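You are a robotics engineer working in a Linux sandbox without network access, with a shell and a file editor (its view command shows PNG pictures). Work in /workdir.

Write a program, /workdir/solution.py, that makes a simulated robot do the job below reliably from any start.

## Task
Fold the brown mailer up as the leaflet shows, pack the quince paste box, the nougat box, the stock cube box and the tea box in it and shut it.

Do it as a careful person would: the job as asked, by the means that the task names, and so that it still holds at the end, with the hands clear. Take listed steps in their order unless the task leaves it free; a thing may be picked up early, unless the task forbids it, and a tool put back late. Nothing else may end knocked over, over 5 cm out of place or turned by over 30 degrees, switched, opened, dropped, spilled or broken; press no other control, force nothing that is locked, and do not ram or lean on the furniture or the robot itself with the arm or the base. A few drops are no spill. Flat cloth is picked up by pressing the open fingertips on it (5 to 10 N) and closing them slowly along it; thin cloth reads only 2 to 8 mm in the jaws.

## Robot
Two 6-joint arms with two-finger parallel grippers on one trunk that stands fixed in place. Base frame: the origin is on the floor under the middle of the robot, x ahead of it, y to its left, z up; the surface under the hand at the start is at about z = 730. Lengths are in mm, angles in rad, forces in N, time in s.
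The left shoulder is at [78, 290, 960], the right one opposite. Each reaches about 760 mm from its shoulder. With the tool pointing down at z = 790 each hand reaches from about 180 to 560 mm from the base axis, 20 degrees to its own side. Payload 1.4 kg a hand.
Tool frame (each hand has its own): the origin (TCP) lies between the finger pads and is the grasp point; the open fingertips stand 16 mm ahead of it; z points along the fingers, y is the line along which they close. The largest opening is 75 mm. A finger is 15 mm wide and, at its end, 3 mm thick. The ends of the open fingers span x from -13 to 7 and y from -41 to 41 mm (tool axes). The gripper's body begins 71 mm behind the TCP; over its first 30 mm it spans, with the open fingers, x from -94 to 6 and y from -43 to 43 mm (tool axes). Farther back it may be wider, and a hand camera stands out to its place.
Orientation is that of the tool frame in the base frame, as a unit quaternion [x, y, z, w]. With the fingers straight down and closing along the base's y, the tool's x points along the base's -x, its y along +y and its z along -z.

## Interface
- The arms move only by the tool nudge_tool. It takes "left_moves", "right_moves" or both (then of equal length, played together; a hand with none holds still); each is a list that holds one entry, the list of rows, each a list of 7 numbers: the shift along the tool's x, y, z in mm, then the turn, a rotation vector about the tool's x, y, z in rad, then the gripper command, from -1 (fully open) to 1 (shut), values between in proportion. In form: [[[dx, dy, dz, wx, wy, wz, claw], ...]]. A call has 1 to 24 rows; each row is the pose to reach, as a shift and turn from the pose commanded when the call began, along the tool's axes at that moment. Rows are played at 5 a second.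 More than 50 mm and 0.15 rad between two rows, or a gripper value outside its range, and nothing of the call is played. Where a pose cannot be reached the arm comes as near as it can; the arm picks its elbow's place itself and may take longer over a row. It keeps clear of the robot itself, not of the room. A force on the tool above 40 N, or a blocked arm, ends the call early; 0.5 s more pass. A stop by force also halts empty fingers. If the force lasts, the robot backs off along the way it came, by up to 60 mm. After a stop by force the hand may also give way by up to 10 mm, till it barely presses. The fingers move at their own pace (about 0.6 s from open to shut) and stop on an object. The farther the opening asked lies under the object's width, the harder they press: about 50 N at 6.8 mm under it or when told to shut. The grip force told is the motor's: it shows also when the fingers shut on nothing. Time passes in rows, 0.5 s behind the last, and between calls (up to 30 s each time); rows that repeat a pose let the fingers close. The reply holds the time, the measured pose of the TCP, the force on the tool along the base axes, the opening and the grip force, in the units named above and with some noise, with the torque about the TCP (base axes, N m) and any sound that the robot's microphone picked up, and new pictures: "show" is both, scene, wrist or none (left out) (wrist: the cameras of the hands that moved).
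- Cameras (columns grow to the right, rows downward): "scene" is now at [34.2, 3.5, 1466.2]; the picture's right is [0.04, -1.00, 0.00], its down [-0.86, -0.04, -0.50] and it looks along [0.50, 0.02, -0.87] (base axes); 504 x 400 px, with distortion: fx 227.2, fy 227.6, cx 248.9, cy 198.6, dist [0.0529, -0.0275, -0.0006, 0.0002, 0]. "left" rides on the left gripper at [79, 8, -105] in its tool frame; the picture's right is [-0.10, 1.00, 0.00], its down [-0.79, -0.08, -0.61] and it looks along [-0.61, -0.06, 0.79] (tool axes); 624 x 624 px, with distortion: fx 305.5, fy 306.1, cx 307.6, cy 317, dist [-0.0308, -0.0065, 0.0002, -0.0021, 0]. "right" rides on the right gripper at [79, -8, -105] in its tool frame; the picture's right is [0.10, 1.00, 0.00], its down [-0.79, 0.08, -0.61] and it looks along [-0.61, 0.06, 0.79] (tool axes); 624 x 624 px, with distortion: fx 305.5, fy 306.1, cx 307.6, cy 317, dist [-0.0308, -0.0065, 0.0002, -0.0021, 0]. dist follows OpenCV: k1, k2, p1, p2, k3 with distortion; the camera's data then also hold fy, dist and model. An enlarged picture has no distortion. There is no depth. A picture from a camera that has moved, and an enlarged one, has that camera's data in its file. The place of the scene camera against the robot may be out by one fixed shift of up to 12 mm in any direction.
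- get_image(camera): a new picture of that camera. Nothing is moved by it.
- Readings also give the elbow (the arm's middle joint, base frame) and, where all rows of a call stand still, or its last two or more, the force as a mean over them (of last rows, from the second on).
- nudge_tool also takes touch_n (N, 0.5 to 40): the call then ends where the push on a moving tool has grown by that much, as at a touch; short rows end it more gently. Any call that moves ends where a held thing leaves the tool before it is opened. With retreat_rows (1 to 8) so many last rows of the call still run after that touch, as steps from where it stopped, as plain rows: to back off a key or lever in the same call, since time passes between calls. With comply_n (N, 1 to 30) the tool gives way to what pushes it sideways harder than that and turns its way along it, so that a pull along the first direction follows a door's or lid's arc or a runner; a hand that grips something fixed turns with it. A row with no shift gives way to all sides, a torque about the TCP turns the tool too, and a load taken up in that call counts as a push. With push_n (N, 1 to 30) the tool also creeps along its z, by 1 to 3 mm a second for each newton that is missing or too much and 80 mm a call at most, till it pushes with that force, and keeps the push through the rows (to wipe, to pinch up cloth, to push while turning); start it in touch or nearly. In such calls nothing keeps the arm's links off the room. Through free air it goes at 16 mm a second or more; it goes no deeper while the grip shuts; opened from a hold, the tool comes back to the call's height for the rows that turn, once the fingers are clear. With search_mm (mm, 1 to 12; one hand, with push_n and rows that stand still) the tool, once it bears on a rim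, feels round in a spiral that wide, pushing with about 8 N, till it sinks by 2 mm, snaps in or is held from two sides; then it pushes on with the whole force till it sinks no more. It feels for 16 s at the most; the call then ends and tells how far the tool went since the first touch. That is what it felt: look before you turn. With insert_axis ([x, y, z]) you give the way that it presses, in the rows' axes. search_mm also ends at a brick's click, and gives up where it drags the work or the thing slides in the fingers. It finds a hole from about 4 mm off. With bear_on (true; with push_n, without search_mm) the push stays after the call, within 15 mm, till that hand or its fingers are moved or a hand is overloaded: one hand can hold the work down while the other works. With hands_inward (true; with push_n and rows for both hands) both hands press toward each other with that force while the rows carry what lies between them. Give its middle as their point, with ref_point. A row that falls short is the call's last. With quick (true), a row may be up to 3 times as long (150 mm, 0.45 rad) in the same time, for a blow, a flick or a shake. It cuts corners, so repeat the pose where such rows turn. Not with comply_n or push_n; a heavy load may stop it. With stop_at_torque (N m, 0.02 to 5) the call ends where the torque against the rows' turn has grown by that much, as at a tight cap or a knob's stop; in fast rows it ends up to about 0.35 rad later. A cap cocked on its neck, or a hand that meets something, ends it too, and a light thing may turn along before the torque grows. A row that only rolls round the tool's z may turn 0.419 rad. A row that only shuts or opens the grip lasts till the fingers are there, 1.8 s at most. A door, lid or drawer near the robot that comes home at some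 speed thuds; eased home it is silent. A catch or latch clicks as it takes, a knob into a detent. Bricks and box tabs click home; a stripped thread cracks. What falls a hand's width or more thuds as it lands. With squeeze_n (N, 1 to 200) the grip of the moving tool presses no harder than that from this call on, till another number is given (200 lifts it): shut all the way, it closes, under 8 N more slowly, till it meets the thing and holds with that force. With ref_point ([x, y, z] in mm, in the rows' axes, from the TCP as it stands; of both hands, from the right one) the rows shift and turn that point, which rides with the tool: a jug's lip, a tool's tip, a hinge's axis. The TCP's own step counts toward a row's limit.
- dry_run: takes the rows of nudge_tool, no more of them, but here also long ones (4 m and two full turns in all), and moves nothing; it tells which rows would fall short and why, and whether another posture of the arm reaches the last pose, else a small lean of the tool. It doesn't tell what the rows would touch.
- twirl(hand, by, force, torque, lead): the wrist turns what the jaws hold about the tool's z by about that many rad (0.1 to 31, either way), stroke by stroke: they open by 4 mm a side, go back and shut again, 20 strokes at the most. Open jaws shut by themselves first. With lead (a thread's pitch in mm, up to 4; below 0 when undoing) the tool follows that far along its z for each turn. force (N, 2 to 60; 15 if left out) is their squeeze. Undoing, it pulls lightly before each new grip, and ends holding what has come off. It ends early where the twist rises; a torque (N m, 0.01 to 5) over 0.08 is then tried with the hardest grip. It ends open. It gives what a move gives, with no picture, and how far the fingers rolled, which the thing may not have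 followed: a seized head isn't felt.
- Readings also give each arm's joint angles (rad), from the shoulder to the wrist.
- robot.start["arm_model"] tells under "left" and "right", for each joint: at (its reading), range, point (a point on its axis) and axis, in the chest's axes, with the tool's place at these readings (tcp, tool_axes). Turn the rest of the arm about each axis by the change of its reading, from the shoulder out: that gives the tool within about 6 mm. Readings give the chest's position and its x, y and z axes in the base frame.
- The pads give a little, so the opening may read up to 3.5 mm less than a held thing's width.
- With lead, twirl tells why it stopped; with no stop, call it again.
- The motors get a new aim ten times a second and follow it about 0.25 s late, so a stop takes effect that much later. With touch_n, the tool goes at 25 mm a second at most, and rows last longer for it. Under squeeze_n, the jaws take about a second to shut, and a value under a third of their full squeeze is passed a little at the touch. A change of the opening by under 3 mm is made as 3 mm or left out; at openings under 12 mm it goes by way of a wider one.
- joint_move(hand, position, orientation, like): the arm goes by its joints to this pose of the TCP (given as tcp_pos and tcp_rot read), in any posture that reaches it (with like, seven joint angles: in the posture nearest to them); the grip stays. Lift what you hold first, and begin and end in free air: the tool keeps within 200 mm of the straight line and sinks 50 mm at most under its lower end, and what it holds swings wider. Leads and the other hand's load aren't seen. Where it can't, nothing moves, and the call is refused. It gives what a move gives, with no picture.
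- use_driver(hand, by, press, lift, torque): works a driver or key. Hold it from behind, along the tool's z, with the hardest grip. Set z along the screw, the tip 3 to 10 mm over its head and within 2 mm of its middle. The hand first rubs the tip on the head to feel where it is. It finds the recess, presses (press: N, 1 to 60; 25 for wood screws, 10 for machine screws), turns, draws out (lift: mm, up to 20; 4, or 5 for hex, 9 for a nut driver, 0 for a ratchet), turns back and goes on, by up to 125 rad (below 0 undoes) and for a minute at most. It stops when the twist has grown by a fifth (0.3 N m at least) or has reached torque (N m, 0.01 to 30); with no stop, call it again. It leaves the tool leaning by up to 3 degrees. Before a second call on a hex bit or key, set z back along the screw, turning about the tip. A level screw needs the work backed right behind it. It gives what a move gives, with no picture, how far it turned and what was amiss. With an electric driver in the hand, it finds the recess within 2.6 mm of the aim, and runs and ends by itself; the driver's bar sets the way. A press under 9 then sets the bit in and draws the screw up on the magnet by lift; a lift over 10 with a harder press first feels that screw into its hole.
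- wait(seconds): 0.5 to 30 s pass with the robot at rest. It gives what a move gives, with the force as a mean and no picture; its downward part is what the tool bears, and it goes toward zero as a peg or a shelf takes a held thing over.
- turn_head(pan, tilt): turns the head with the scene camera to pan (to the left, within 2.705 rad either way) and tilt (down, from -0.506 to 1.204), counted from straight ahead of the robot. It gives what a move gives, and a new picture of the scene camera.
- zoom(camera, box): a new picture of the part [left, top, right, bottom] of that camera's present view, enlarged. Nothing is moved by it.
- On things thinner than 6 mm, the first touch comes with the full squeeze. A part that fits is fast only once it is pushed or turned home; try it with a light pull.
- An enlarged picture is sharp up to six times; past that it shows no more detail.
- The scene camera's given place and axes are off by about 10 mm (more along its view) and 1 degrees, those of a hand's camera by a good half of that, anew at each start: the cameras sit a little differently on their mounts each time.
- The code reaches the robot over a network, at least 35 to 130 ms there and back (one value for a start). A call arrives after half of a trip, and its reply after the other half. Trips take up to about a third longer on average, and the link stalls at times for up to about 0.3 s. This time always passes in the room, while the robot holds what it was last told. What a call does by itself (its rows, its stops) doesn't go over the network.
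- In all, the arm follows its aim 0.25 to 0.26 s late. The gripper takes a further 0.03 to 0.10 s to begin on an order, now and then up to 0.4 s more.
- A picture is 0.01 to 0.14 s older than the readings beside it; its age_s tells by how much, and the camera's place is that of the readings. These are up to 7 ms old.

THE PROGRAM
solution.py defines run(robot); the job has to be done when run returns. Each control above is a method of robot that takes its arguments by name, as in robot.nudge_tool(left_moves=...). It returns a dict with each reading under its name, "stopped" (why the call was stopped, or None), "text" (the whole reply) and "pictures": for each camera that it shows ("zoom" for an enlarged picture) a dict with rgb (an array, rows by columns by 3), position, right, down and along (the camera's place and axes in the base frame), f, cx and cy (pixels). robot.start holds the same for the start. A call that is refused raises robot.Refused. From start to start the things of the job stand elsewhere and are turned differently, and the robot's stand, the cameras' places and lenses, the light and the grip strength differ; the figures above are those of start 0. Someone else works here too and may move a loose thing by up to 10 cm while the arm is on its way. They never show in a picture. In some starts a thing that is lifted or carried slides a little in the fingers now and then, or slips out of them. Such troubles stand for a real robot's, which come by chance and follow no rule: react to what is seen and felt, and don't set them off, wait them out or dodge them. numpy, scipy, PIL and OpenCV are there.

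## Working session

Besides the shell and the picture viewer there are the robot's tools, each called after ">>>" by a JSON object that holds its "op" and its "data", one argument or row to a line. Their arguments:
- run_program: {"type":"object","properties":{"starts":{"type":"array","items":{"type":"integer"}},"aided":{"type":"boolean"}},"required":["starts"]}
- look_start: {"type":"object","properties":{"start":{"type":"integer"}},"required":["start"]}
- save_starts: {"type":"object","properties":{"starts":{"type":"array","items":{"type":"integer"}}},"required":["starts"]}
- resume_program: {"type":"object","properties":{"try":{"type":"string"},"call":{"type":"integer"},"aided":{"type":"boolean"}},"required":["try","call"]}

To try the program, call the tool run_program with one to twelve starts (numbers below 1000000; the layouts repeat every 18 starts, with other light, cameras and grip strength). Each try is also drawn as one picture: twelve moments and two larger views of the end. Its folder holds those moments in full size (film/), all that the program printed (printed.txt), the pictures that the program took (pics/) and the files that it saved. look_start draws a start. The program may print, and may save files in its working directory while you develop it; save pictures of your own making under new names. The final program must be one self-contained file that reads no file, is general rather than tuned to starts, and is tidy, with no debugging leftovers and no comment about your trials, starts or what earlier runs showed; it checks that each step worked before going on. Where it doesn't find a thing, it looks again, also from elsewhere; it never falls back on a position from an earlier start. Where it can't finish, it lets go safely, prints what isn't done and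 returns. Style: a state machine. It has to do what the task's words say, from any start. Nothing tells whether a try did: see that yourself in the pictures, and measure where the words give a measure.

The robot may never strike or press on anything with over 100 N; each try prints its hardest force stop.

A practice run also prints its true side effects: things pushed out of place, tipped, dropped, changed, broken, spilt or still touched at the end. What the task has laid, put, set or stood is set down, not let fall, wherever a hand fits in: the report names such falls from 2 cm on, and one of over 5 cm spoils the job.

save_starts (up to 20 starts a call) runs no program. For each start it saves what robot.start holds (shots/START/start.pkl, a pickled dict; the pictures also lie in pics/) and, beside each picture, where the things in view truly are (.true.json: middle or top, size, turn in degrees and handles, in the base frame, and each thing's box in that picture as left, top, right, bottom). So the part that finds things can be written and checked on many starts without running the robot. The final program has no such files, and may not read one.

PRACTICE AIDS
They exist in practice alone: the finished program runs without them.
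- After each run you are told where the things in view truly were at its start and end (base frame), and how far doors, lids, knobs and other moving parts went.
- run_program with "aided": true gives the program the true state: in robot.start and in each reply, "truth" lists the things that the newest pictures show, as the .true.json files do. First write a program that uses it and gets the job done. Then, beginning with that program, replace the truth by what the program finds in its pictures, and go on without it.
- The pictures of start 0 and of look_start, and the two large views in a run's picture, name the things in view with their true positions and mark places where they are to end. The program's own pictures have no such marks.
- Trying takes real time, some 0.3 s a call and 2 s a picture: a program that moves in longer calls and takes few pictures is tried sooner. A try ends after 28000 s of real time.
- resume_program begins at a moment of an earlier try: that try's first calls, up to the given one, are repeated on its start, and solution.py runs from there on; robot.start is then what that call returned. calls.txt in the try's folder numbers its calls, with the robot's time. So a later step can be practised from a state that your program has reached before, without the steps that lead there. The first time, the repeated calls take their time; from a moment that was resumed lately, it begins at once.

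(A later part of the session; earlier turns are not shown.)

```bash
cd /workdir/dev; cat h_poses.py i_bench.py
```

```text
# ---------------------------------------------------------------- tool poses on the mailer
# All are in the mailer's axes u, v, w and for work from its right side; angles are in degrees.

U = np.array([1.0, 0.0, 0.0])
TIP = (0, 0, 16)
SLACK = (0, 0, 0)


def touching(R, point, place):
    """The tool pose with orientation R that puts this point of the tool at the place."""
    return pose(R, np.array(place, float) - R @ np.array(point, float))


def tilted(azimuth, tilt, roll=0.0):
    """The tool pointing down, tilted toward the azimuth and then rolled about its own z."""
    return rot(np.array([sind(azimuth), -cosd(azimuth), 0]) * math.radians(tilt)) @ DOWN @ rot([0, 0, math.radians(roll)])


def facing(d, lean):
    """The tool pointing against the direction d, its tail and its camera leaning to the right."""
    return axes(-d * cosd(lean) - U * sind(lean), x=U)


def from_side(pitch, yaw):
    """The tool coming from the right, pitched down, its tail swung toward the front by yaw, its camera in front."""
    return axes(np.array([-cosd(pitch), 0, -sind(pitch)]), x=np.array([0, -1.0, 0])) @ rot([0, -math.radians(yaw), 0])


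def slope(angle):
    """The direction that rises toward the front by this angle."""
    return np.array([0, -cosd(angle), sind(angle)])


def swung(angle, r, off):
    """A point r along a flap that is folded by the angle and off behind it: how far out and how far in it lies."""
    return r * cosd(angle) + off * sind(angle), r * sind(angle) - off * cosd(angle)


def slot_key(v, lean, flip, du=0.0, w=-0.4):
    """One fingertip in a slot of the base."""
    R = axes(np.array([lean * sind(9), 0, -cosd(9)]), x=np.array([0, -flip, 0.0]))
    return touching(R, (0, -np.sign(R[2, 1]) * 8.4, 16), (91.7 + du, v, w))


def back_pin(w):
    """The shut fingertips over the flat back wall."""
    return touching(facing(slope(132), 0), TIP, (25, 73, w))


def front_edge(v, w):
    """One fingertip against the edge of the flat front wall."""
    R = facing(slope(80), 0)
    return touching(R, (0, -np.sign(R[2, 1]) * 25, 16), (35, v, w))


def front_grip(angle, u, r=24, tilt=0):
    """The front wall pinched r from its crease; the angles of the wall and the base count from the table."""
    return touching(facing(slope(angle), 27), TIP, np.array([u, 56.5, 0]) + 113 * slope(tilt) + r * slope(angle))


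def front_load(angle, force, moment=0, r=24):
    """The load at the pinch that brings this force and this folding moment to the front crease."""
    return np.r_[force, np.cross(-r * slope(angle), force) - moment * U]


def base_load(tilt, inward, lifting):
    """The force along the tilted base, toward the back crease, and across it."""
    return lifting * slope(tilt + 90) - inward * slope(tilt)


def prop_pose(angle, off=-6.5):
    """The shut fingertips on the inside of the back ear, to bend it backward."""
    out, inward = swung(angle, 44, off)
    R = from_side(37, np.interp(-angle, (60, 140), (0, -25)))
    return touching(R, (0, 0, 14), (95 + out, 60 - inward, np.interp(-angle, (10, 60), (7.5, 14))))


def ear_pose(end, wall, angle, off=6.5):
    """The shut fingertips on the outside of an ear of the back wall (end 1) or the front wall (end -1)."""
    out, inward = swung(angle, np.interp(angle, (-30, 20), (44, 38)), off)
    if end > 0:
        R = from_side(np.interp(angle, (-60, 0), (40, 44)), np.interp(angle, (0, 150), (2, 35)))
    else:
        R = from_side(np.interp(angle, (0, 90), (50, 70)), np.interp(angle, (0, 150), (10, 25)))
    return touching(R, (0, 0, 14), (95 + out, end * (56.5 + 24 * cosd(wall) - inward * sind(wall)), 24 * sind(wall) + inward * cosd(wall)))


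def ear_push(end, wall, angle):
    return np.array([-sind(angle), -end * cosd(angle) * sind(wall), cosd(angle) * cosd(wall)])


def inner_finger(R, opening):
    """The tip of that finger which is nearer to the middle of the mailer, or the upper one."""
    return 0, -np.sign(R[0, 1]) * (opening / 2 + 1.5), 15


def side_pose(outer, inner, opening=0):
    """One fingertip behind the inner wall; the angles of the outer and the inner wall count from flat."""
    out, up = swung(inner, np.interp(outer, (20, 70), (30, 16)), 3.5)
    u = 98.2 + 57.2 * cosd(outer) + 6.8 * cosd((outer + inner) / 2) + out
    w = 57.2 * sind(outer) + 6.8 * sind((outer + inner) / 2) + up
    R = from_side(np.clip(inner - 40, 35, 90), np.interp(inner, (0, 120), (10, 27)))
    return touching(R, inner_finger(R, opening), (u, -12, w))


def side_push(inner):
    return np.array([-sind(inner), 0, cosd(inner)])


def side_fork(opening, w, tilt=0):
    """The fingers astride the side wall, the outer one against its top; tilted, the inner one leads at its foot."""
    return touching(from_side(90 + tilt, 27 - 0.7 * tilt), TIP, (100.5 - opening / 2 + (57 - w) * sind(tilt), -12, w))


def side_top(u, w):
    """The shut fingertips over the double wall."""
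    return touching(from_side(90, 27), TIP, (u, 0, w))


def wing_pose(angle, opening, r=41, off=3.5, give=0.0):
    """The front fingertip behind a wing of the upright lid, the other one behind the lid."""
    R = rot([0, 0, -math.radians(3)]) @ axes(np.array([-cosd(25), 0, -sind(25)]), x=-UP)
    out, inward = swung(angle, r, off)
    return touching(R, (0, -np.sign(R[1, 1]) * (opening / 2 + 1.5), 15), (87.1 + out, 56.5 - give - inward, 115))


def wing_push(angle):
    return np.array([-sind(angle), -cosd(angle), 0])


def on_lid(lid, back, off=HALF):
    """A point of the lid, so far back from the tuck's crease and off its middle plane; at angle 0 it is upright."""
    return np.array([0, 56.5, 57.3]) + (109.5 - back) * slope(90 - lid) + off * slope(180 - lid)


def on_tuck(lid, tuck, r, off=HALF):
    """A point of the tuck, r from its crease and off its middle plane."""
    return on_lid(lid, 0, 0) + r * slope(90 - lid - tuck) + off * slope(180 - lid - tuck)


def tuck_pinch(tuck, r=29):
    lid = -tuck / 22
    u = 5 + (r - 29) * math.tan(math.radians(27))
    return touching(facing(slope(90 - lid - tuck), 27), TIP, on_tuck(lid, tuck, r, 0) + u * U)


def tuck_load(tuck, moment, down, backward=0.0):
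    return np.r_[0, backward, -down, np.cross(-29 * slope(90 - tuck), -down * UP) + moment * U]


def spanning(near, far):
    """The pose that puts the fingertips on these two points, and its opening."""
    y = unit(far - near)
    return touching(facing(np.array([0, -y[2], y[1]]), 33), (4, 0, 16), (near + far) / 2), np.linalg.norm(far - near)


def springing(angle, peak):
    """The share of its full moment with which a crease pushes back at this angle, once it was folded to the peak."""
    return np.clip((angle - 0.57 * peak + 6) / (0.43 * peak + 6), 0, 1)


def corner_load(lid, tuck, near, far, on_near, on_far):
    """The load of two fingertips that press on the tuck and on the lid with these forces."""
    near_push, far_push = -on_near * slope(180 - lid - tuck), -on_far * slope(180 - lid)
    return np.r_[near_push + far_push, np.cross((near - far) / 2, near_push - far_push)]


def corner_press(lid, tuck, r, clear=0, off=0):
    """Pose, opening and load with one fingertip on the tuck and the other level with it, behind the lid or clear of it."""
    near, back = on_tuck(lid, tuck, r, HALF + off), min(66, -r * cosd(lid + tuck) / cosd(lid))
    far = on_lid(lid, back)
    far += (0, (far[2] - near[2]) * math.tan(math.radians(lid)) + clear, near[2] - far[2])
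    on_near = 220 / r * springing(tuck, 86)
    on_far = 0 if clear else max(0, min(240, 17 * lid) - on_near * (r + 109.5 * cosd(tuck))) / (109.5 - back)
    load = corner_load(lid, tuck, near, far, on_near, on_far)
    if clear:
        far[1] = max(far[1], near[1] + 46)
    return *spanning(near, far), load


def lid_pinch(lid, opening):
    """The lid and the tuck, folded flat on it, between the fingertips."""
    return spanning(on_lid(lid, 33, HALF - opening), on_lid(lid, 33))[0]


def corner_cradle(lid, tuck, back=40):
    """Pose, opening and load with one fingertip on the tuck and one on the lid, both folded farther before."""
    near, far = on_tuck(lid, tuck, 34), on_lid(lid, back)
    on_near = 220 / 34 * springing(tuck, 168)
    on_far = max(0, 236 * springing(lid, 62) - on_near * (34 + 109.5 * cosd(tuck))) / (109.5 - back)
    return *spanning(near, far), corner_load(lid, tuck, near, far, on_near, on_far)


def lid_press(lid, pitch):
    """One fingertip on the lid, the other one swung round it by pitch."""
    far = on_lid(lid, 40)
    return spanning(far - 55 * slope(90 + pitch), far)[0]


def box_grasp(name, tilt, depth=14):
    """In the box's axes: the fingers across the box, the tail and the camera leaning toward -x by tilt."""
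    R = rot([0, -math.radians(tilt), 0]) @ DOWN
    return touching(R, TIP, (4 * sind(tilt), 0, BOXES[name][2] / 2 - depth + 6 * abs(sind(tilt))))


# ---------------------------------------------------------------- knowing where things are, and free ways between them

TABLE_TOP = [(x, y, TABLE) for x in (150, 800) for y in (-650, 650)]
Hold = namedtuple("Hold", "hand side u r")          # a pinch on the front wall


def park_pose(hand):
    return pose(DOWN, (290, 470 * SIDE[hand], 960))


class Bench:
    """The things on the table as last seen, and moves of the hands among them."""

    def __init__(self, robot):
        self.rig, self.table = Rig(robot), None
        self.base, self.angles = None, {}           # the mailer's pose and the angles of its panels
        self.boxes, self.packed = {}, {}            # poses of the boxes on the table, and of those in the mailer in its axes
        self.loose, self.hold = (), None            # the panels whose angles may change by themselves

    def frame(self, hand, side=None):
        """The mailer's axes for a hand that works from its own side, or from this one."""
        return Frame(self.base, side or -SIDE[hand])

    def track(self, hand, side=None):
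        return self.rig.track(hand, self.frame(hand, side))

    def locate(self, *loose):
        """Finds the mailer and the angles of the loose panels anew; gives how far it is from where it was thought."""
        view, self.loose = self.rig.look(corners(self.base, self.angles), 15), loose
        found = fit_mailer(view, self.base, self.angles, loose)
        if found[2] < 0.72:
            view = self.rig.look(corners(self.base, self.angles), 110)
            rough = spot_mailer(view, self.base, self.angles) if self.angles else spot_blank(self.rig.look(TABLE_TOP))[0]
            view = self.rig.look(corners(rough, self.angles), 15)
            found = max(found, fit_mailer(view, rough, self.angles, loose), key=lambda fit: fit[2])
        if found[2] < 0.45:
            raise Trouble("the mailer is not seen as it should be")
        before = corners(self.base, self.angles)
        distance = np.linalg.norm(corners(found[0], self.angles) - before, axis=1).mean()
        self.base, self.angles = found[:2]
        if self.hold:
            frame = self.frame(self.hold.hand, self.hold.side)
            self.hold = self.hold._replace(u=carry(inv(frame.origin) @ self.rig.where(self.hold.hand), TIP)[0])
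        return distance

    def undisturbed(self):
        """Whether the mailer still stands where it was seen; if not, it is found anew."""
        before = self.base, self.angles, self.hold
        if self.locate(*self.loose) > 6:
            return False
        self.base, self.angles, self.hold = before
        return True

    def still_shows(self, panel, *angles):
        """Whether the panel shows at one of these angles instead of the one it should have."""
        view = self.rig.look(corners(self.base, {**self.angles, panel: angles[0]}), 25)
        return max(card_shown(view, self.base, self.angles, panel, angle) for angle in angles) > 0.6

    def find_box(self, name):
        """Finds a box on the table: from the head, and failing that with the hand cameras from either side."""
        near = spot_box(self.rig.look(TABLE_TOP), name)
        box = None if near is None else fit_box(self.rig.look(near, 75), name, near)
        for hand, y in (("left", 200), ("right", -200), ("left", 430), ("right", -430)):
            if box is None:
                self.rig.play(self.reach(hand, pose(tilted(0, 30), (330, y, 980)), 75).hold(2), show="wrist")
                view = self.rig.hand_view(hand)
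                near = spot_box(view, name)
                box = None if near is None else fit_box(view, name, near)
                self.park(hand)
        if box is None:
            raise Trouble(f"the {name} is not found")
        self.boxes[name] = box

    def room(self, arm, q, opening):
        """The clearance of an arm at these joints from all that is known to stand about."""
        balls, other = arm.balls(q, opening), self.rig.arms[OTHER[arm.hand]]
        boxes = {**self.boxes, **{name: self.base @ box for name, box in self.packed.items()}}
        return min(body_room(balls), (balls[:, 2] - balls[:, 3]).min() - TABLE,
                   room_between(balls, other.balls(other.q, other.opening)) - 10,
                   self.table.before_leaflet(balls, balls[:, 3]),
                   room_to_panels(balls, panel_poses(self.base, self.angles)),
                   *[room_between(balls, box_balls(name, box)) + 10 for name, box in boxes.items()])

    def reachable(self, hand, *poses, opening=0, spare=0):
        """Whether the hand reaches all these poses, clear of the robot and the leaflet."""
        arm = self.rig.arms[hand]
        for T in poses:
            q, miss = arm.solve(T)
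            balls = arm.balls(q, opening)
            if miss > 1 or q[2] < BENT or body_room(balls) < 22 + spare or self.table.before_leaflet(balls, balls[:, 3]) < 5:
                return False
        return True

    def reach(self, hand, goal, opening, frame=Frame()):
        """A track through free air to the pose."""
        arm, goal = self.rig.arms[hand], frame.pose(goal)
        end, miss = arm.solve(goal)
        if miss > 3:
            raise Trouble(f"the {hand} hand cannot reach {goal[:3, 3].round()}")
        wide = max(opening, arm.opening)
        ends, known = [(q, self.room(arm, q, wide)) for q in (arm.q, end)], {}

        def lack(a, b):
            """By how much the way between two postures comes too close to something."""
            key = a.tobytes() + b.tobytes()
            if key not in known:
                known[key] = max(min(25, *[room - 3 + 25 * np.abs(q - at).max() for at, room in ends]) - self.room(arm, q, wide)
                                 for q in np.linspace(a, b, 2 + int(np.abs(b - a).max() / 0.08))[1:])
            return known[key]

        def ways_off(q):
            T = arm.tool(q)
            steps = [UP * h + np.array([0, arm.side * y, 0]) - T[:3, 2] * back for h, y, back in
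                     ((0, 0, 70), (90, 0, 0), (40, 90, 30), (170, 40, 0), (60, 190, 0))]
            return [[]] + [[arm.solve(shifted(T, d), q)[0]] for d in steps]

        aside = [[]] + [[arm.solve(pose(tilted(0, 25), (x, arm.side * y, z)))[0]] for x, y, z in ((300, 330, 930), (330, 180, 1020))]
        leaving, coming = ways_off(arm.q), ways_off(end)
        paths = [[arm.q, *a, *m, *b, end] for a in leaving for m in aside for b in coming]
        best = (np.inf, None)
        for path in sorted(paths, key=lambda p: (np.abs(np.diff(p, axis=0)) * (2, 2, 2, 1, 1, 0.5)).max(1).sum() + 0.05 * len(p)):
            if all(lack(a, b) < best[0] for a, b in zip(path, path[1:])):
                best = max(lack(a, b) for a, b in zip(path, path[1:])), path
                if best[0] <= 0:
                    break
        if best[0] > 15:
            raise Trouble(f"the {hand} hand finds no free way to {goal[:3, 3].round()}")
        track, arm.trim = self.rig.track(hand, frame), np.zeros(6)
        for q in best[1][1:]:
            track.swing(q, opening)
        return track

    def approach(self, hand, goal, opening, side=None):
        """Brings the hand to a pose in the mailer's axes, and again if the mailer was moved meanwhile."""
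        for _ in range(3):
            self.rig.play(self.reach(hand, goal, opening, self.frame(hand, side)))
            if self.hold or self.undisturbed():
                return self.track(hand, side)
        raise Trouble("the mailer does not stay where it is")

    def park(self, *hands):
        for hand in hands:
            self.rig.play(self.reach(hand, park_pose(hand), 75))

    def check_pinch(self, hand, what):
        if not 1.0 < self.rig.width(hand) < 4.5:
            raise Trouble(f"the {hand} hand has missed the {what}")

    def holding(self, angle, down=0, moment=0, lift=0):
        """A track on which the holding hand keeps the front wall at this angle and presses the base down, or lifts it."""
        hand, side, u, r = self.hold
        track = self.rig.track(hand, Frame(shifted(self.base, UP * lift), side))
        return track.line(front_grip(angle, u, r), force=front_load(angle, -down * UP, moment, r), step=8)

    def take_hold(self, hand):
        """Pinches the front wall on the hand's own side, above the boxes if there are any."""
        tilt, (u, r) = max(self.angles.get("base", 0), 0), (45, 41) if self.packed else (56, 24)
        angle = self.angles["front"] + self.angles.get("base", 0)
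        track = self.approach(hand, front_grip(angle, u, 85, tilt), 30 if self.packed else 40)
        self.rig.play(track.line(front_grip(angle, u, r, tilt), step=12).hold(1).hold(4, 0))
        self.check_pinch(hand, "front wall")
        self.hold = Hold(hand, -SIDE[hand], u, r)
        self.rig.play(self.holding(89, 4, 100))
        self.angles.update(base=0, front=89)

    def let_go(self, angle):
        """Lets the front wall go at its resting angle and parks the hand."""
        hand, _, u, _ = self.hold
        self.rig.play(self.holding(angle).hold(3, 30).line(front_grip(angle, u, 90)))
        self.hold, self.angles["front"] = None, angle
        self.park(hand)

    def bring(self, *goals):
        """Takes the mailer through these poses by its front wall."""
        hand, side, u, r = self.hold
        lift = UP * (3 if self.packed else 8)
        track = self.holding(89, lift=lift[2])
        for goal in goals:
            distance, angle = gap(self.base, goal)
            for share in np.linspace(0, 1, 2 + int(max(distance / 20, angle / 0.08)))[1:]:
                track.frame = Frame(shifted(blend(self.base, goal, share), lift), side)
                track.line(front_grip(89, u, r))
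            self.base = goal
        track.frame = Frame(self.base, side)
        self.rig.play(track.hold(1).line(front_grip(89, u, r), step=4).hold(1))
        self.check_pinch(hand, "front wall")
        self.angles["front"] = 89

    def pick(self, name, hand, choose_grasp):
        """Lifts a box off the table, by the grasp in its axes that choose_grasp gives for its pose."""
        rig, width = self.rig, BOXES[name][1]
        for _ in range(3):
            box = self.boxes[name]
            grasp = choose_grasp(box)
            rig.play(self.reach(hand, shifted(box @ grasp, UP * 45), min(75, width + 28)).hold(2), show="wrist")
            seen = fit_box(rig.hand_view(hand), name, np.r_[box[:2, 3], TABLE])
            if seen is None:
                self.park(hand)
                self.find_box(name)
                continue
            self.boxes[name] = seen = like(seen, box)
            if gap(seen, box)[0] < 12 and gap(seen, box)[1] < 0.15:
                break
        else:
            raise Trouble(f"the {name} is not where it was seen")
        rig.play(rig.track(hand).line(shifted(seen @ grasp, UP * 25), seen @ grasp, step=12).hold(1).hold(4, width - 7))
        self.check_grip(hand, name)
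        del self.boxes[name]
        rig.arms[hand].cargo = box_balls(name, inv(grasp))
        rig.play(rig.track(hand).line(shifted(seen @ grasp, UP * 35), step=15), carrying=True)
        return grasp

    def check_grip(self, hand, name):
        if abs(self.rig.width(hand) - BOXES[name][1] + 1) > 3.5:
            raise Trouble(f"the {name} is not between the fingers")

    def set_down(self, hand, tool):
        """Lowers the carried box till the tool has this pose."""
        self.rig.play(self.rig.track(hand).line(shifted(tool, UP * 12), step=12).hold(1).line(tool, step=4).hold(2), carrying=True)
        self.rig.arms[hand].cargo = np.zeros((0, 4))
```

```bash
cd /workdir/dev; sed -n 1,260p j_job.py
```

```text
# ---------------------------------------------------------------- the job

PLACES = {"quince paste box": (-33, 4, 0), "tea box": (33, 4, 0),           # u, v and the height of the underside
          "stock cube box": (0, -8, 19), "nougat box": (0, -21, 19)}
CALIBRATION_POSES = ((-120, 60, 900, 0, 0, 0), (-30, 170, 850, 0, 0, 85), (-70, 190, 810, -90, 50, 0), (-160, 40, 820, -20, 45, 70),
                     (-60, -60, 830, -90, 15, -60), (-140, 0, 820, 0, 35, -50), (-30, 60, 840, -150, 25, 10), (-90, 20, 800, 0, 0, 20))
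MIDDLE = pose(None, (*BLANK_MIDDLE, 0))


def turn_of(base):
    return math.degrees(wrap(yaw_of(base) + math.pi / 2))


class Job(Bench):
    """The states of the job; each does its step, checks it and gives the name of the next one."""

    def __init__(self, robot):
        super().__init__(robot)
        self.first = self.second = None             # the hands in the order in which they hold the front wall
        self.side = self.site = self.work_x = None  # the second hand's side, and where the mailer is worked on
        self.calibrated, self.locked = [], []

    # ---- getting ready

    def survey(self):
        rig = self.rig
        rig.play(*[rig.track(hand).swing(park_pose(hand), 75).hold(2) for hand in SIDE])
        for _ in range(2):
            base, match = spot_blank(rig.look(TABLE_TOP))
            eye, self.base, share = settle_eye(rig.look(corners(base, {}), 40), base)
            if match > 0.6 and share > 0.6:
                break
        else:
            raise Trouble("the flat mailer is not found")
        rig.eye = eye
        self.table = Table(rig.look(TABLE_TOP))
        return "calibrate"

    def calibrate(self):
        rig, hand = self.rig, next(hand for hand in SIDE if hand not in self.calibrated)
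        side, views = SIDE[hand], []
        x, y = carry(self.base, MIDDLE[:3, 3])[:2]
        for dx, dy, z, azimuth, tilt, roll in CALIBRATION_POSES:
            goal = pose(tilted(side * azimuth, tilt, side * roll), (max(min(x, 440) + dx, 310), y + side * dy, z))
            if self.reachable(hand, goal, opening=75):
                rig.play(self.reach(hand, goal, 75).hold(2), show="wrist")
                views.append(rig.hand_view(hand))
                views[-1].poses = panel_poses(self.base, {})
        self.park(hand)
        if self.locate() > 3:
            return "calibrate"
        count, scatter = calibrate(rig.arms[hand], views)
        if count < 4 or scatter > 1.5:
            rig.arms[hand].set_errors(np.zeros(22))
            raise Trouble(f"the {hand} hand's pictures do not agree with the mailer")
        rig.white[hand] = np.median([view.balance() for view in views], 0)
        self.calibrated.append(hand)
        return "calibrate" if len(self.calibrated) < 2 else "lay_out"

    def lay_out(self):
        """Moves the head camera's place to where the arms say it is, and chooses where to work."""
        rig = self.rig
        drift = np.mean([arm.drift() for arm in rig.arms.values()], 0) * (1, 1, 0)
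        for arm in rig.arms.values():
            arm.set_errors(arm.errors - np.r_[drift, np.zeros(19)])
        rig.eye, self.base = shifted(rig.eye, -drift), shifted(self.base, -drift)
        self.table = Table(rig.look(TABLE_TOP))
        self.work_x = max(425, self.table.near + 105)
        self.side = 1 if turn_of(self.base) < 0 else -1
        self.first, self.second = ("left", "right")[::self.side]
        sites = [standing(x, 155 * self.side, -105 * self.side) for x in np.arange(self.work_x - 15, 365, -5)]
        self.site = next((site for site in sites if self.table.before_leaflet(corners(site, {})) > 30), sites[-1])
        return "clear"

    def packing_grasp(self, name, hand, box, spare=0):
        """The grasp by which a box that lies so can be taken up to be packed, or None."""
        grasps = [flat_pose(0, 0, turn, 0) @ box_grasp(name, 31, 13 if PLACES[name][2] else 15) for turn in (0, math.pi)]
        return next((G for G in grasps if self.reachable(hand, box @ G, shifted(box @ G, UP * 45), opening=75, spare=spare)), None)

    def out_of_the_way(self, name, box, spare=4):
        """Whether a box that lies so is clear of all the folding and can be packed from there."""
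        balls, hand = box_balls(name, box), "left" if box[1, 3] > 0 else "right"
        swept = np.linspace(*[carry(T, MIDDLE[:3, 3]) for T in (self.base, self.site)], 8)
        return (np.abs(balls[:, 1]).min() > 395 and room_between(balls, np.c_[swept, np.full(8, 240)]) > 10
                and all(room_between(balls, box_balls(other, T)) > 30 for other, T in self.boxes.items() if other != name)
                and self.table.within(balls) > 25 and self.packing_grasp(name, hand, box, spare) is not None)

    def plan_clearing(self, name, hand, box):
        """A grasp on the box and a place aside to put it."""
        others = [box_balls(other, T) for other, T in self.boxes.items() if other != name]
        places = [flat_pose(x, y * SIDE[hand], 0, box[2, 3]) for y in (435, 420, 465, 495) for x in range(320, 570, 15)]
        place = next((place for place in places if self.out_of_the_way(name, place, 10)), None)
        for tilt in (0, 15, -15, 30, -30, 42, -42, 52) if place is not None else ():
            for turn in (0, math.pi):
                grasp = flat_pose(0, 0, turn, 0) @ box_grasp(name, tilt)
                if self.reachable(hand, box @ grasp, shifted(box @ grasp, UP * 45), opening=75):
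                    balls = self.rig.arms[hand].balls(self.rig.arms[hand].solve(box @ grasp)[0], BOXES[name][1] + 20)
                    for end in (place @ flat_pose(0, 0, turn, 0), place @ flat_pose(0, 0, turn + math.pi, 0)):
                        if (all(room_between(balls, other) > -3 for other in others)
                                and self.reachable(hand, end @ grasp, shifted(end @ grasp, UP * 45), opening=75)):
                            return grasp, end
        return None

    def clear(self):
        rig = self.rig
        for name in BOXES:
            self.find_box(name)
        astray = {name: "left" if box[1, 3] > 0 else "right" for name, box in self.boxes.items() if not self.out_of_the_way(name, box)}
        if not astray:
            return "place"
        name = next((name for name, hand in astray.items() if self.plan_clearing(name, hand, self.boxes[name])), None)
        if name is None:
            raise Trouble("no way is found to put the " + " or the ".join(astray) + " aside")
        hand, plan = astray[name], []

        def choose_grasp(box):
            plan[:] = self.plan_clearing(name, hand, box) or ()
            if not plan:
                raise Trouble(f"no grasp is found on the {name}")
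            return plan[0]

        self.pick(name, hand, choose_grasp)
        grasp, place = plan
        rig.play(self.reach(hand, shifted(place @ grasp, UP * 35), rig.arms[hand].opening), carrying=True)
        self.set_down(hand, place @ grasp)
        rig.play(rig.track(hand).hold(3, min(75, BOXES[name][1] + 24)).line(shifted(place @ grasp, UP * 45)))
        self.boxes[name] = place
        self.park(hand)
        return "clear"

    def plan_sliding(self):
        """The hand, the side and the slot by which the blank can be slid farthest toward its site, and its poses on the way."""
        turn = wrap(yaw_of(self.site) - yaw_of(self.base))
        goal = self.site @ MIDDLE @ flat_pose(0, 0, np.clip(turn, -0.12, 0.12), 0)      # the fingertip has play in the slot
        distance, angle = gap(self.base @ MIDDLE, goal)
        way = [blend(self.base @ MIDDLE, goal, share) @ inv(MIDDLE) for share in np.linspace(0, 1, 3 + int(max(distance, 120 * angle) / 24))]
        for i, base in list(enumerate(way))[1:]:
            while self.table.before_leaflet(corners(base, {})) < 22:
                way[i] = base = shifted(base, (-5, 0, 0))
        best = (0,)
        for hand, side, v, lean, flip in itertools.product(SIDE, (1, -1), (29.5, -29.5), (1, -1), (1, -1)):
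            arm, keys = self.rig.arms[hand], [Frame(base, side).pose(slot_key(v, lean, flip)) for base in way]
            if self.reachable(hand, shifted(keys[0], UP * 50), keys[0], opening=14):
                q, steps = arm.solve(keys[0])[0], 0
                for key in keys[1:]:
                    raised = arm.solve(shifted(key, UP * 50), q)[1]
                    q, miss = arm.solve(key, q)
                    if max(miss, raised) > 1 or q[2] < BENT + 0.1 or body_room(arm.balls(q, 14)) < 25:
                        break
                    steps += 1
                best = max(best, (steps, v, lean, hand, side, flip))
        if not best[0]:
            raise Trouble("no way is found to slide the flat mailer")
        steps, v, lean, hand, side, flip = best
        return hand, side, (v, lean, flip), way[:steps + 1]

    def place(self):
        self.locate()
        distance, angle = gap(self.base, self.site)
        if distance < 18 and angle < 0.07:
            return "lift"
        hand, side, slot, way = self.plan_sliding()
        self.rig.play(self.reach(hand, slot_key(*slot, w=50), 14, self.frame(hand, side)))
        if not self.undisturbed():
            return "place"
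        track = self.track(hand, side).line(slot_key(*slot, w=9), step=12).hold(2).line(slot_key(*slot), step=3).press(-3 * UP, 2)
        track.line(slot_key(*slot, du=-6), slot_key(*slot, du=6), slot_key(*slot), step=3).hold(2)
        keys, track.frame = [Frame(base, side).pose(slot_key(*slot)) for base in way], Frame()
        for A, B in zip(keys, keys[1:]):
            track.line(B, step=6, turn=0.05, force=1.5 * unit(B[:3, 3] - A[:3, 3] + 1e-6) - 3 * UP)
        self.rig.play(track.hold(2).press(SLACK, 2).line(shifted(keys[-1], UP * 50), step=15))
        self.base = way[-1]
        self.park(hand)
        return "place"

    # ---- back wall and front wall

    def lift(self):
        """One hand pins the back wall; the other pushes the front edge toward it till the base rises, and so creases it."""
        rig, hand = self.rig, self.first
        track = self.approach(self.second, back_pin(70), 0, self.side)
        rig.play(track.line(back_pin(11), step=15).hold(1).line(back_pin(2.6), step=3).press((0, -5, -16)).hold(1))
        if self.angles.get("base", 0) > 12:
            return "walls"

        def arc(tilt, r=165):
            return front_edge(56.5 - r * cosd(tilt), r * sind(tilt))

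        track = self.approach(hand, front_edge(-123, 50), 50, self.side)
        track.line(front_edge(-119, 6), step=12).line(front_edge(-119, 0), step=3).hold(1).line(front_edge(-104, 0), step=3).hold(1)
        track.line(front_edge(-109, 0), force=(0, 4, -1)).press((0, 10, -1), 2).hold(1)
        for tilt in np.arange(2.5, 71, 2.5):
            track.line(arc(tilt), force=base_load(tilt, 10, min(2, tilt / 7.5)))
        track.hold(2).line(arc(55), force=base_load(55, 5, 0), step=10).line(arc(40, 170), force=SLACK, step=10)
        rig.play(track.line(arc(40, 240)))
        self.angles["base"] = 20
        self.locate("base")
        if self.angles["base"] < 12:
            raise Trouble("the base has not risen")
        return "walls"

    def walls(self):
        """Rolls the base over the back wall to crease that, lays it down again and creases the front wall."""
        rig, hand, pin, side = self.rig, self.first, self.second, self.side
        start = self.angles["base"] + 1
        track = self.reach(hand, front_grip(start + 2, 0, 75, start + 2), 36, self.frame(hand, side))
        rig.play(track.hold(1).line(front_grip(start, 0, 24, start), step=12).hold(1).hold(4, 0))
        self.check_pinch(hand, "front wall")

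        def roll(tilts, load):
            track = self.track(hand, side)
            for tilt in tilts:
                track.line(front_grip(tilt, 0, 24, tilt), step=12, force=front_load(tilt, base_load(tilt, *load(tilt))))
            return track.hold(1)

        def creasing(tilt):
            return min(10, tilt / 9, 21 - tilt / 10), 2.7

        rig.play(roll(np.linspace(start + 4, 92, 8), creasing), self.track(pin, side).press((0, -3, -9), 10))
        self.angles["base"] = 92
        rig.play(self.track(pin, side).press(SLACK).line(back_pin(13), shifted(back_pin(33), (0, 140, 0))))
        self.park(pin)
        rig.play(roll((102, 115, 128, 138), creasing).press(front_load(138, (0, -4, -13))).hold(1))
        track = roll(range(130, 79, -10), lambda tilt: ((tilt - 80) / 7.5, (tilt - 80) / 30))
        for tilt in range(70, -1, -10):
            moment = min(300, (80 - tilt) * 13)
            track.line(front_grip(80, 0, 24, tilt), step=12, force=front_load(80, -(2 + moment / 113 / max(cosd(tilt), 0.5)) * UP, moment))
        track.hold(1)
        for angle, moment in ((100, 300), (112, 300), (120, 300), (90, 130)):
            track.line(front_grip(angle, 0), force=front_load(angle, -6 * UP, moment)).hold(2)
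        rig.play(track)
        self.check_pinch(hand, "front wall")
        self.hold, self.angles = Hold(hand, side, 0, 24), {"front": 90, "back": 65}
        self.locate("back", "lid")
        if self.angles["back"] < 52:
            raise Trouble("the back wall does not stay up")
        return "prop"

    def prop(self):
        """Bends a back ear backward as a leg, so that the mailer stands while the hands change over."""
        rig, hand, side = self.rig, self.second, self.side
        turned = [standing(self.base[0, 3], 130 * side, -60 * side), standing(self.work_x + 15, 110 * side, -35 * side)]
        self.bring(*turned)
        rig.play(self.holding(60, 10).hold(1))
        self.angles["front"] = 62
        self.locate("back", "lid")
        start = prop_pose(0, -20)
        track = self.approach(hand, shifted(start, (35, 0, 45)), 0).line(start, step=15)
        for angle in np.linspace(0, -140, 11):
            track.line(prop_pose(angle), force=-min(1.8, -angle / 11) * wing_push(angle))
        track.hold(2)
        for angle in (-120, -100, -80, -60, -45):
            track.line(prop_pose(angle), force=-max(0, (-angle - 65) / 35) * wing_push(angle))
        rig.play(track.line(shifted(prop_pose(-45), (35, 0, 45))))
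        self.angles.update({hand + " back ear": -70, "back": 69})
        self.park(hand)
        self.let_go(62)
        self.angles["base"] = -3
```

```bash
cd /workdir/dev; sed -n 261,520p j_job.py; cat k_run.py
```

```text
        self.locate("base", "back", "lid")
        return "ears"

    # ---- ears and side walls

    def side_hand(self):
        """The hand whose side of the mailer is to be folded next."""
        return self.second if self.locked else self.first

    def fold_ear(self, hand, end):
        name, wall = (hand + " back ear", self.angles["back"]) if end > 0 else (hand + " front ear", 89)
        first, last = self.angles.get(name, 0), 175 if end > 0 else 152
        start = ear_pose(end, wall, first, 24)
        track = self.approach(hand, shifted(start, (55, 0, 55)), 0).line(start, step=15)
        for angle in np.linspace(first, last, int((last - first) / 15) + 1):
            track.line(ear_pose(end, wall, angle), force=min(1.8, (angle - first) / 11) * ear_push(end, wall, angle))
        track.hold(2)
        for angle in (135, 115, 95, 75, 60):
            track.line(ear_pose(end, wall, angle), force=max(0, (angle - 85) / 40) * ear_push(end, wall, angle))
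        self.rig.play(track.line(shifted(ear_pose(end, wall, 60), (55, 0, 55))))
        self.angles[name] = 80

    def ears(self):
        hand = self.side_hand()
        self.take_hold(OTHER[hand])
        self.bring(standing(self.work_x, 0, -8 * self.side * len(self.locked)))
        self.angles["back"] = 88 if self.locked else 80
        self.rig.play(self.holding(89, 11, 120).hold(1))
        self.locate("back", "lid")
        for end in (1, -1):
            self.fold_ear(hand, end)
        self.locate("back", "lid")
        return "raise_side"

    def raise_side(self):
        """The holding hand lifts the mailer so that a finger gets under the side wall, which then raises it."""
        rig, hand = self.rig, self.side_hand()
        angle, lift = (87, 34) if self.locked else (82, 36)
        under = shifted(side_pose(0, 0), UP * 12)
        track = self.reach(hand, shifted(under, (55, 0, 30)), 0, self.frame(hand)).line(shifted(under, (50, 0, 0)), step=15)
        rig.play(track, self.holding(angle + 3, lift=lift))
        rig.play(self.track(hand).line(under, step=12).hold(1))
        rig.play(self.track(hand).line(side_pose(20, 26), step=8), self.holding(angle).press(front_load(angle, -13 * UP, 80)).hold(1))
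        self.angles.update({hand + " outer": 14, hand + " top": 6, hand + " inner": 6})
        self.locate(hand + " outer", hand + " inner", "back", "lid")
        track = self.track(hand)
        for outer in range(25, 91, 5):
            track.line(side_pose(outer, outer + min(14, outer - 19)), force=1.9 * side_push(outer + 20))
        rig.play(track.hold(1))
        rig.play(self.holding(88 if self.locked else 86, 13, 200).hold(1))
        self.angles.update({hand + " outer": 89, hand + " top": 7, hand + " inner": 6, hand + " front ear": 90, hand + " back ear": 90})
        self.locate("back", "lid")
        return "roll_side"

    def roll_side(self):
        """Rolls the inner wall over the ears, till the fingers stand astride the double wall."""
        track = self.track(self.side_hand())
        for inner, opening in ((120, 0), (135, 10), (150, 24), (165, 36), (180, 36)):
            track.line(side_pose(90, inner, opening), opening=opening, step=6, force=7.5 * side_push(inner))
        track.hold(1)
        for opening, w, down, clear in ((36, 53, 10, 8), (33, 46, 9, 4), (29, 36, 6, 0)):
            track.line(shifted(side_fork(opening, w), clear * U), opening=opening, force=-down * UP, step=4).hold(2)
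        self.rig.play(track)
        return "squeeze_side"

    def squeeze_side(self):
        """Squeezes the double wall, in small steps for a light grip, and strokes the inner wall down, its tabs into their slots."""
        rig, hand = self.rig, self.side_hand()
        rig.clicks = 0
        rig.play(self.track(hand).line(side_fork(25, 27, 4), opening=25, force=SLACK, step=8).hold(2))
        for openings in ((22, 19, 16, 13), (19, 16, 13, 10)):
            for opening in openings if rig.clicks < 2 else ():
                rig.play(self.track(hand).hold(2, opening).line(side_fork(opening, 24, 7), step=8).hold(1))
            if rig.clicks < 2:
                rig.play(self.track(hand).press((9, 0, 0), 2).press((9, 1.5, -10), 2).press((9, 3.3, -22), 8).hold(1).press(SLACK))
        rig.play(self.track(hand).hold(3, 30).line(side_fork(26, 75)))
        return "lock_side"

    def lock_side(self):
        """Presses on the double wall till both tabs have clicked home."""
        rig, hand = self.rig, self.side_hand()
        for u, push in ((88, 20), (91, 24), (85, 24)):
            rig.play(self.track(hand).line(side_top(u, 72), opening=0).hold(3))
            rig.correct(hand, 1)
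            track = self.track(hand).line(side_top(u, 68)).hold(2)
            for share in (0.25, 0.6, 1):
                track.line(side_top(u, 60), step=3, force=share * push * np.array([-0.15, 0.15, -1])).hold(1)
            rig.play(track.hold(3).press(SLACK).line(side_top(u, 85)))
            if rig.clicks >= 2:
                break
        else:
            raise Trouble(f"the {hand} side wall has not clicked")
        self.angles.update({hand + " outer": 90, hand + " top": 89, hand + " inner": 91, "back": 88})
        self.locked.append(hand)
        self.park(hand)
        if len(self.locked) == 2:
            self.bring(self.packing_site("left"))
        self.let_go(87)
        self.locate("back", "lid")
        return "ears" if len(self.locked) < 2 else "pack"

    # ---- packing

    def packing_site(self, hand):
        """Where the mailer stands for this hand to lay a box lengthwise: turned so that the wrist passes the lid."""
        return standing(self.work_x, 0, 27 * SIDE[hand])

    def push_back(self, hand, tool):
        """With the front finger, pushes the box just laid in back against the back wall."""
        def finger(v, roll):
            R = rot(U * math.radians(roll)) @ (inv(self.base) @ tool)[:3, :3]
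            return touching(R, (0, -np.sign(R[1, 1]) * 27.5, 16), (0, v, 31))

        track = self.track(hand, 1).line(finger(-35, 13), step=5)
        for v in range(-30, 7, 6):
            track.line(finger(v, np.interp(v, (-35, 0), (13, 25))))
        self.rig.play(track.hold(2).line(finger(-2, 25), step=5).line(shifted(finger(-2, 25), (0, -20, 70)), step=12))

    def pack(self):
        rig, name = self.rig, next((name for name in PLACES if name not in self.packed), None)
        if name is None:
            return "wings"
        self.find_box(name)
        hand, (u, v, w) = "left" if self.boxes[name][1, 3] > 0 else "right", PLACES[name]
        self.locate("lid")
        distance, angle = gap(self.base, self.packing_site(hand))
        if (w and angle > 0.12) or distance > 30:
            self.take_hold(hand)
            self.bring(self.packing_site(hand))
            self.let_go(89)
            self.locate("lid")

        def choose_grasp(box):
            grasp = self.packing_grasp(name, hand, box)
            if grasp is None:
                raise Trouble(f"no grasp is found on the {name}")
            return grasp

        grasp = self.pick(name, hand, choose_grasp)
        tail = (-SIDE[hand] * U if w else slope(0))
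        place = flat_pose(u, v, 0 if w else math.pi / 2, HALF + w + BOXES[name][2] / 2)
        place = max((place @ flat_pose(0, 0, turn, 0) for turn in (0, math.pi)), key=lambda T: -(T @ grasp)[:3, 2] @ tail)
        for _ in range(3):
            rig.play(self.reach(hand, shifted(self.base @ place @ grasp, UP * (72 - w)), rig.arms[hand].opening).hold(1), carrying=True)
            self.check_grip(hand, name)
            if self.undisturbed():
                break
        tool = self.base @ place @ grasp
        rig.play(rig.track(hand).line(shifted(tool, UP * (72 - w)), step=8), carrying=True)
        self.set_down(hand, tool)
        rig.play(rig.track(hand).hold(3, BOXES[name][1] + 5))
        if name == "stock cube box":
            self.push_back(hand, tool)
            place = shifted(place, (0, 36, 0))
        else:
            rig.play(rig.track(hand).line(shifted(tool, UP * (75 - w)), step=12))
        self.packed[name] = place
        self.park(hand)
        self.locate("lid")
        if box_shown(rig.look(corners(self.base, self.angles)), name, self.base @ place) < 0.5:
            raise Trouble(f"the {name} does not lie in its place")
        return "pack"

    # ---- shutting

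    def wings(self):
        rig, hand = self.rig, next((hand for hand in SIDE if not self.angles.get(hand + " wing")), None)
        if hand is None:
            return "tuck"
        self.take_hold(OTHER[hand])
        site = standing(self.work_x - 12, 0, 0)
        if gap(self.base, site)[0] > 12 or gap(self.base, site)[1] > 0.06:
            self.bring(site)
        rig.play(self.holding(89, 10, 250).hold(1))
        self.locate("lid")
        start = wing_pose(0, 0, off=20)
        track = self.approach(hand, shifted(start, (55, 0, 25)), 0).line(start, step=15)
        for angle in (0, 12, 24, 36, 48, 60, 72, 84, 96, 108, 120, 130):
            opening, push = np.interp(angle, (12, 60, 100, 130), (0, 55, 52, 40)), min(3.3, angle / 6)
            track.line(wing_pose(angle, opening, give=2 * push * cosd(angle)), opening=opening, force=push * wing_push(angle), step=8)
        track.hold(1)
        for angle, opening, push in ((142, 30, 2), (152, 22, 1), (160, 15, 0)):
            track.line(wing_pose(angle, opening, 38, 1.5), opening=opening, force=push * wing_push(110), step=5).hold(1)
        track.hold(2).line(wing_pose(130, 45, 38), opening=45, step=8).line(wing_pose(90, 56), opening=56, step=10)
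        rig.play(track.line(shifted(wing_pose(90, 56), (60, 0, 25))))
        self.angles[hand + " wing"] = 87
        self.park(hand)
        self.let_go(89)
        self.locate("lid")
        if self.still_shows(hand + " wing", 0, 30, 55):
            self.angles[hand + " wing"] = 0
            raise Trouble(f"the {hand} wing is not folded")
        return "wings"

    def tuck(self):
        rig, hand = self.rig, "right"
        rig.play(self.approach(hand, tuck_pinch(0, 75), 40).line(tuck_pinch(0), step=12).hold(1).hold(4, 0))
        self.check_pinch(hand, "tuck flap")
        track = self.track(hand).press(tuck_load(0, 0, 4), 2)
        for tuck in range(8, 89, 8):
            track.line(tuck_pinch(tuck), force=tuck_load(tuck, min(220, tuck * 20), 4, min(2.2, tuck / 10)))
        track.hold(2)
        for tuck in (76, 65, 54, 44):
            track.line(tuck_pinch(tuck), force=tuck_load(tuck, (tuck - 44) * 5, (tuck - 44) / 11))
        rig.play(track.hold(3, 40).line(tuck_pinch(44, 75)))
        self.angles["tuck"] = 43
        return "crease"

    def crease(self):
        """Presses the tuck flat on the lid and, holding both, creases the lid."""
        rig, hand = self.rig, "right"
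        start, opening, _ = corner_press(0, 43, 44, 8, 8)
        track = self.approach(hand, shifted(start, UP * 20), opening).line(start, step=10)
        steps = [(1, 45, 44, 8), (6, 50, 44, 8), (11, 56, 44, 8), (14, 62, 44, 8), (16, 68, 44, 8), (17, 74, 43, 7), (17, 80, 42, 6),
                 (17, 86, 41, 4), (16, 92, 40), (15, 98, 39), (14, 104, 38), (13, 110, 37), (11, 118, 37)]
        for step in steps + [(8, tuck, 37) for tuck in (126, 134, 142, 150)]:
            T, opening, load = corner_press(*step)
            track.line(T, opening=opening, step=5, force=load)
        track.hold(2).line(lid_pinch(12, 14), opening=14, step=3, force=-3 * UP).hold(1)
        rig.play(track.line(lid_pinch(12, 7), opening=7, step=3).hold(2, 5))
        if not 5 < rig.width(hand) < 9:
            raise Trouble("the tuck is not folded on the lid")
        track = self.track(hand)
        for lid in (18, 26, 34, 42, 50, 57, 62):
            down = min(5, 236 / (76 * sind(lid)))
            track.line(lid_pinch(lid, 7), force=(0, 0, -down, 236 - down * 76 * sind(lid), 0, 0), step=8)
        track.hold(2)
        for lid in (54, 46, 38, 32):
            track.line(lid_pinch(lid, 7), force=(30 - lid) / 10 * UP, step=8)
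        rig.play(track)
        self.angles.update(lid=32, tuck=172)
        return "shut"

    def shut(self):
        """Guides the tuck in behind the front wall and holds the lid down till it has settled."""
        rig, hand = self.rig, "right"
        track = self.track(hand)
        steps = [(33, 150, 34), (33, 135, 36), (33, 120, 39)] + [(lid, 112) for lid in (33, 38, 43, 48, 53, 58, 61, 64, 67, 70)]
        for step in steps:
            T, opening, load = corner_cradle(*step)
            track.line(T, opening=opening, force=load, step=5)
        track.hold(1)
        for lid, pitch, down in ((72, 65, 4), (74, 80, 4), (78, 95, 5), (83, 100, 6), (90, 100, 8)):
            track.line(lid_press(lid, pitch), opening=55, step=4, force=-down * UP).hold(2)
        rig.play(track)
        rig.robot.wait(seconds=30)
        rig.play(self.track(hand).press(SLACK).line(shifted(lid_press(90, 100), UP * 15), step=4).line(shifted(lid_press(90, 100), UP * 110)))
        self.angles.update(lid=91, tuck=100)
        self.park(hand)
        return "done"


STATES = ("survey", "calibrate", "lay_out", "clear", "place", "lift", "walls", "prop", "ears", "raise_side", "roll_side",
          "squeeze_side", "lock_side", "pack", "wings", "tuck", "crease", "shut")


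def work(job, state):
    visits = 0
    while state != "done" and visits < 60:
        visits += 1
        try:
            state = getattr(job, state)()
        except Trouble as trouble:
            print(f"Not done: {state}: {trouble}")
            return


def run(robot):
    work(Job(robot), "survey")
```

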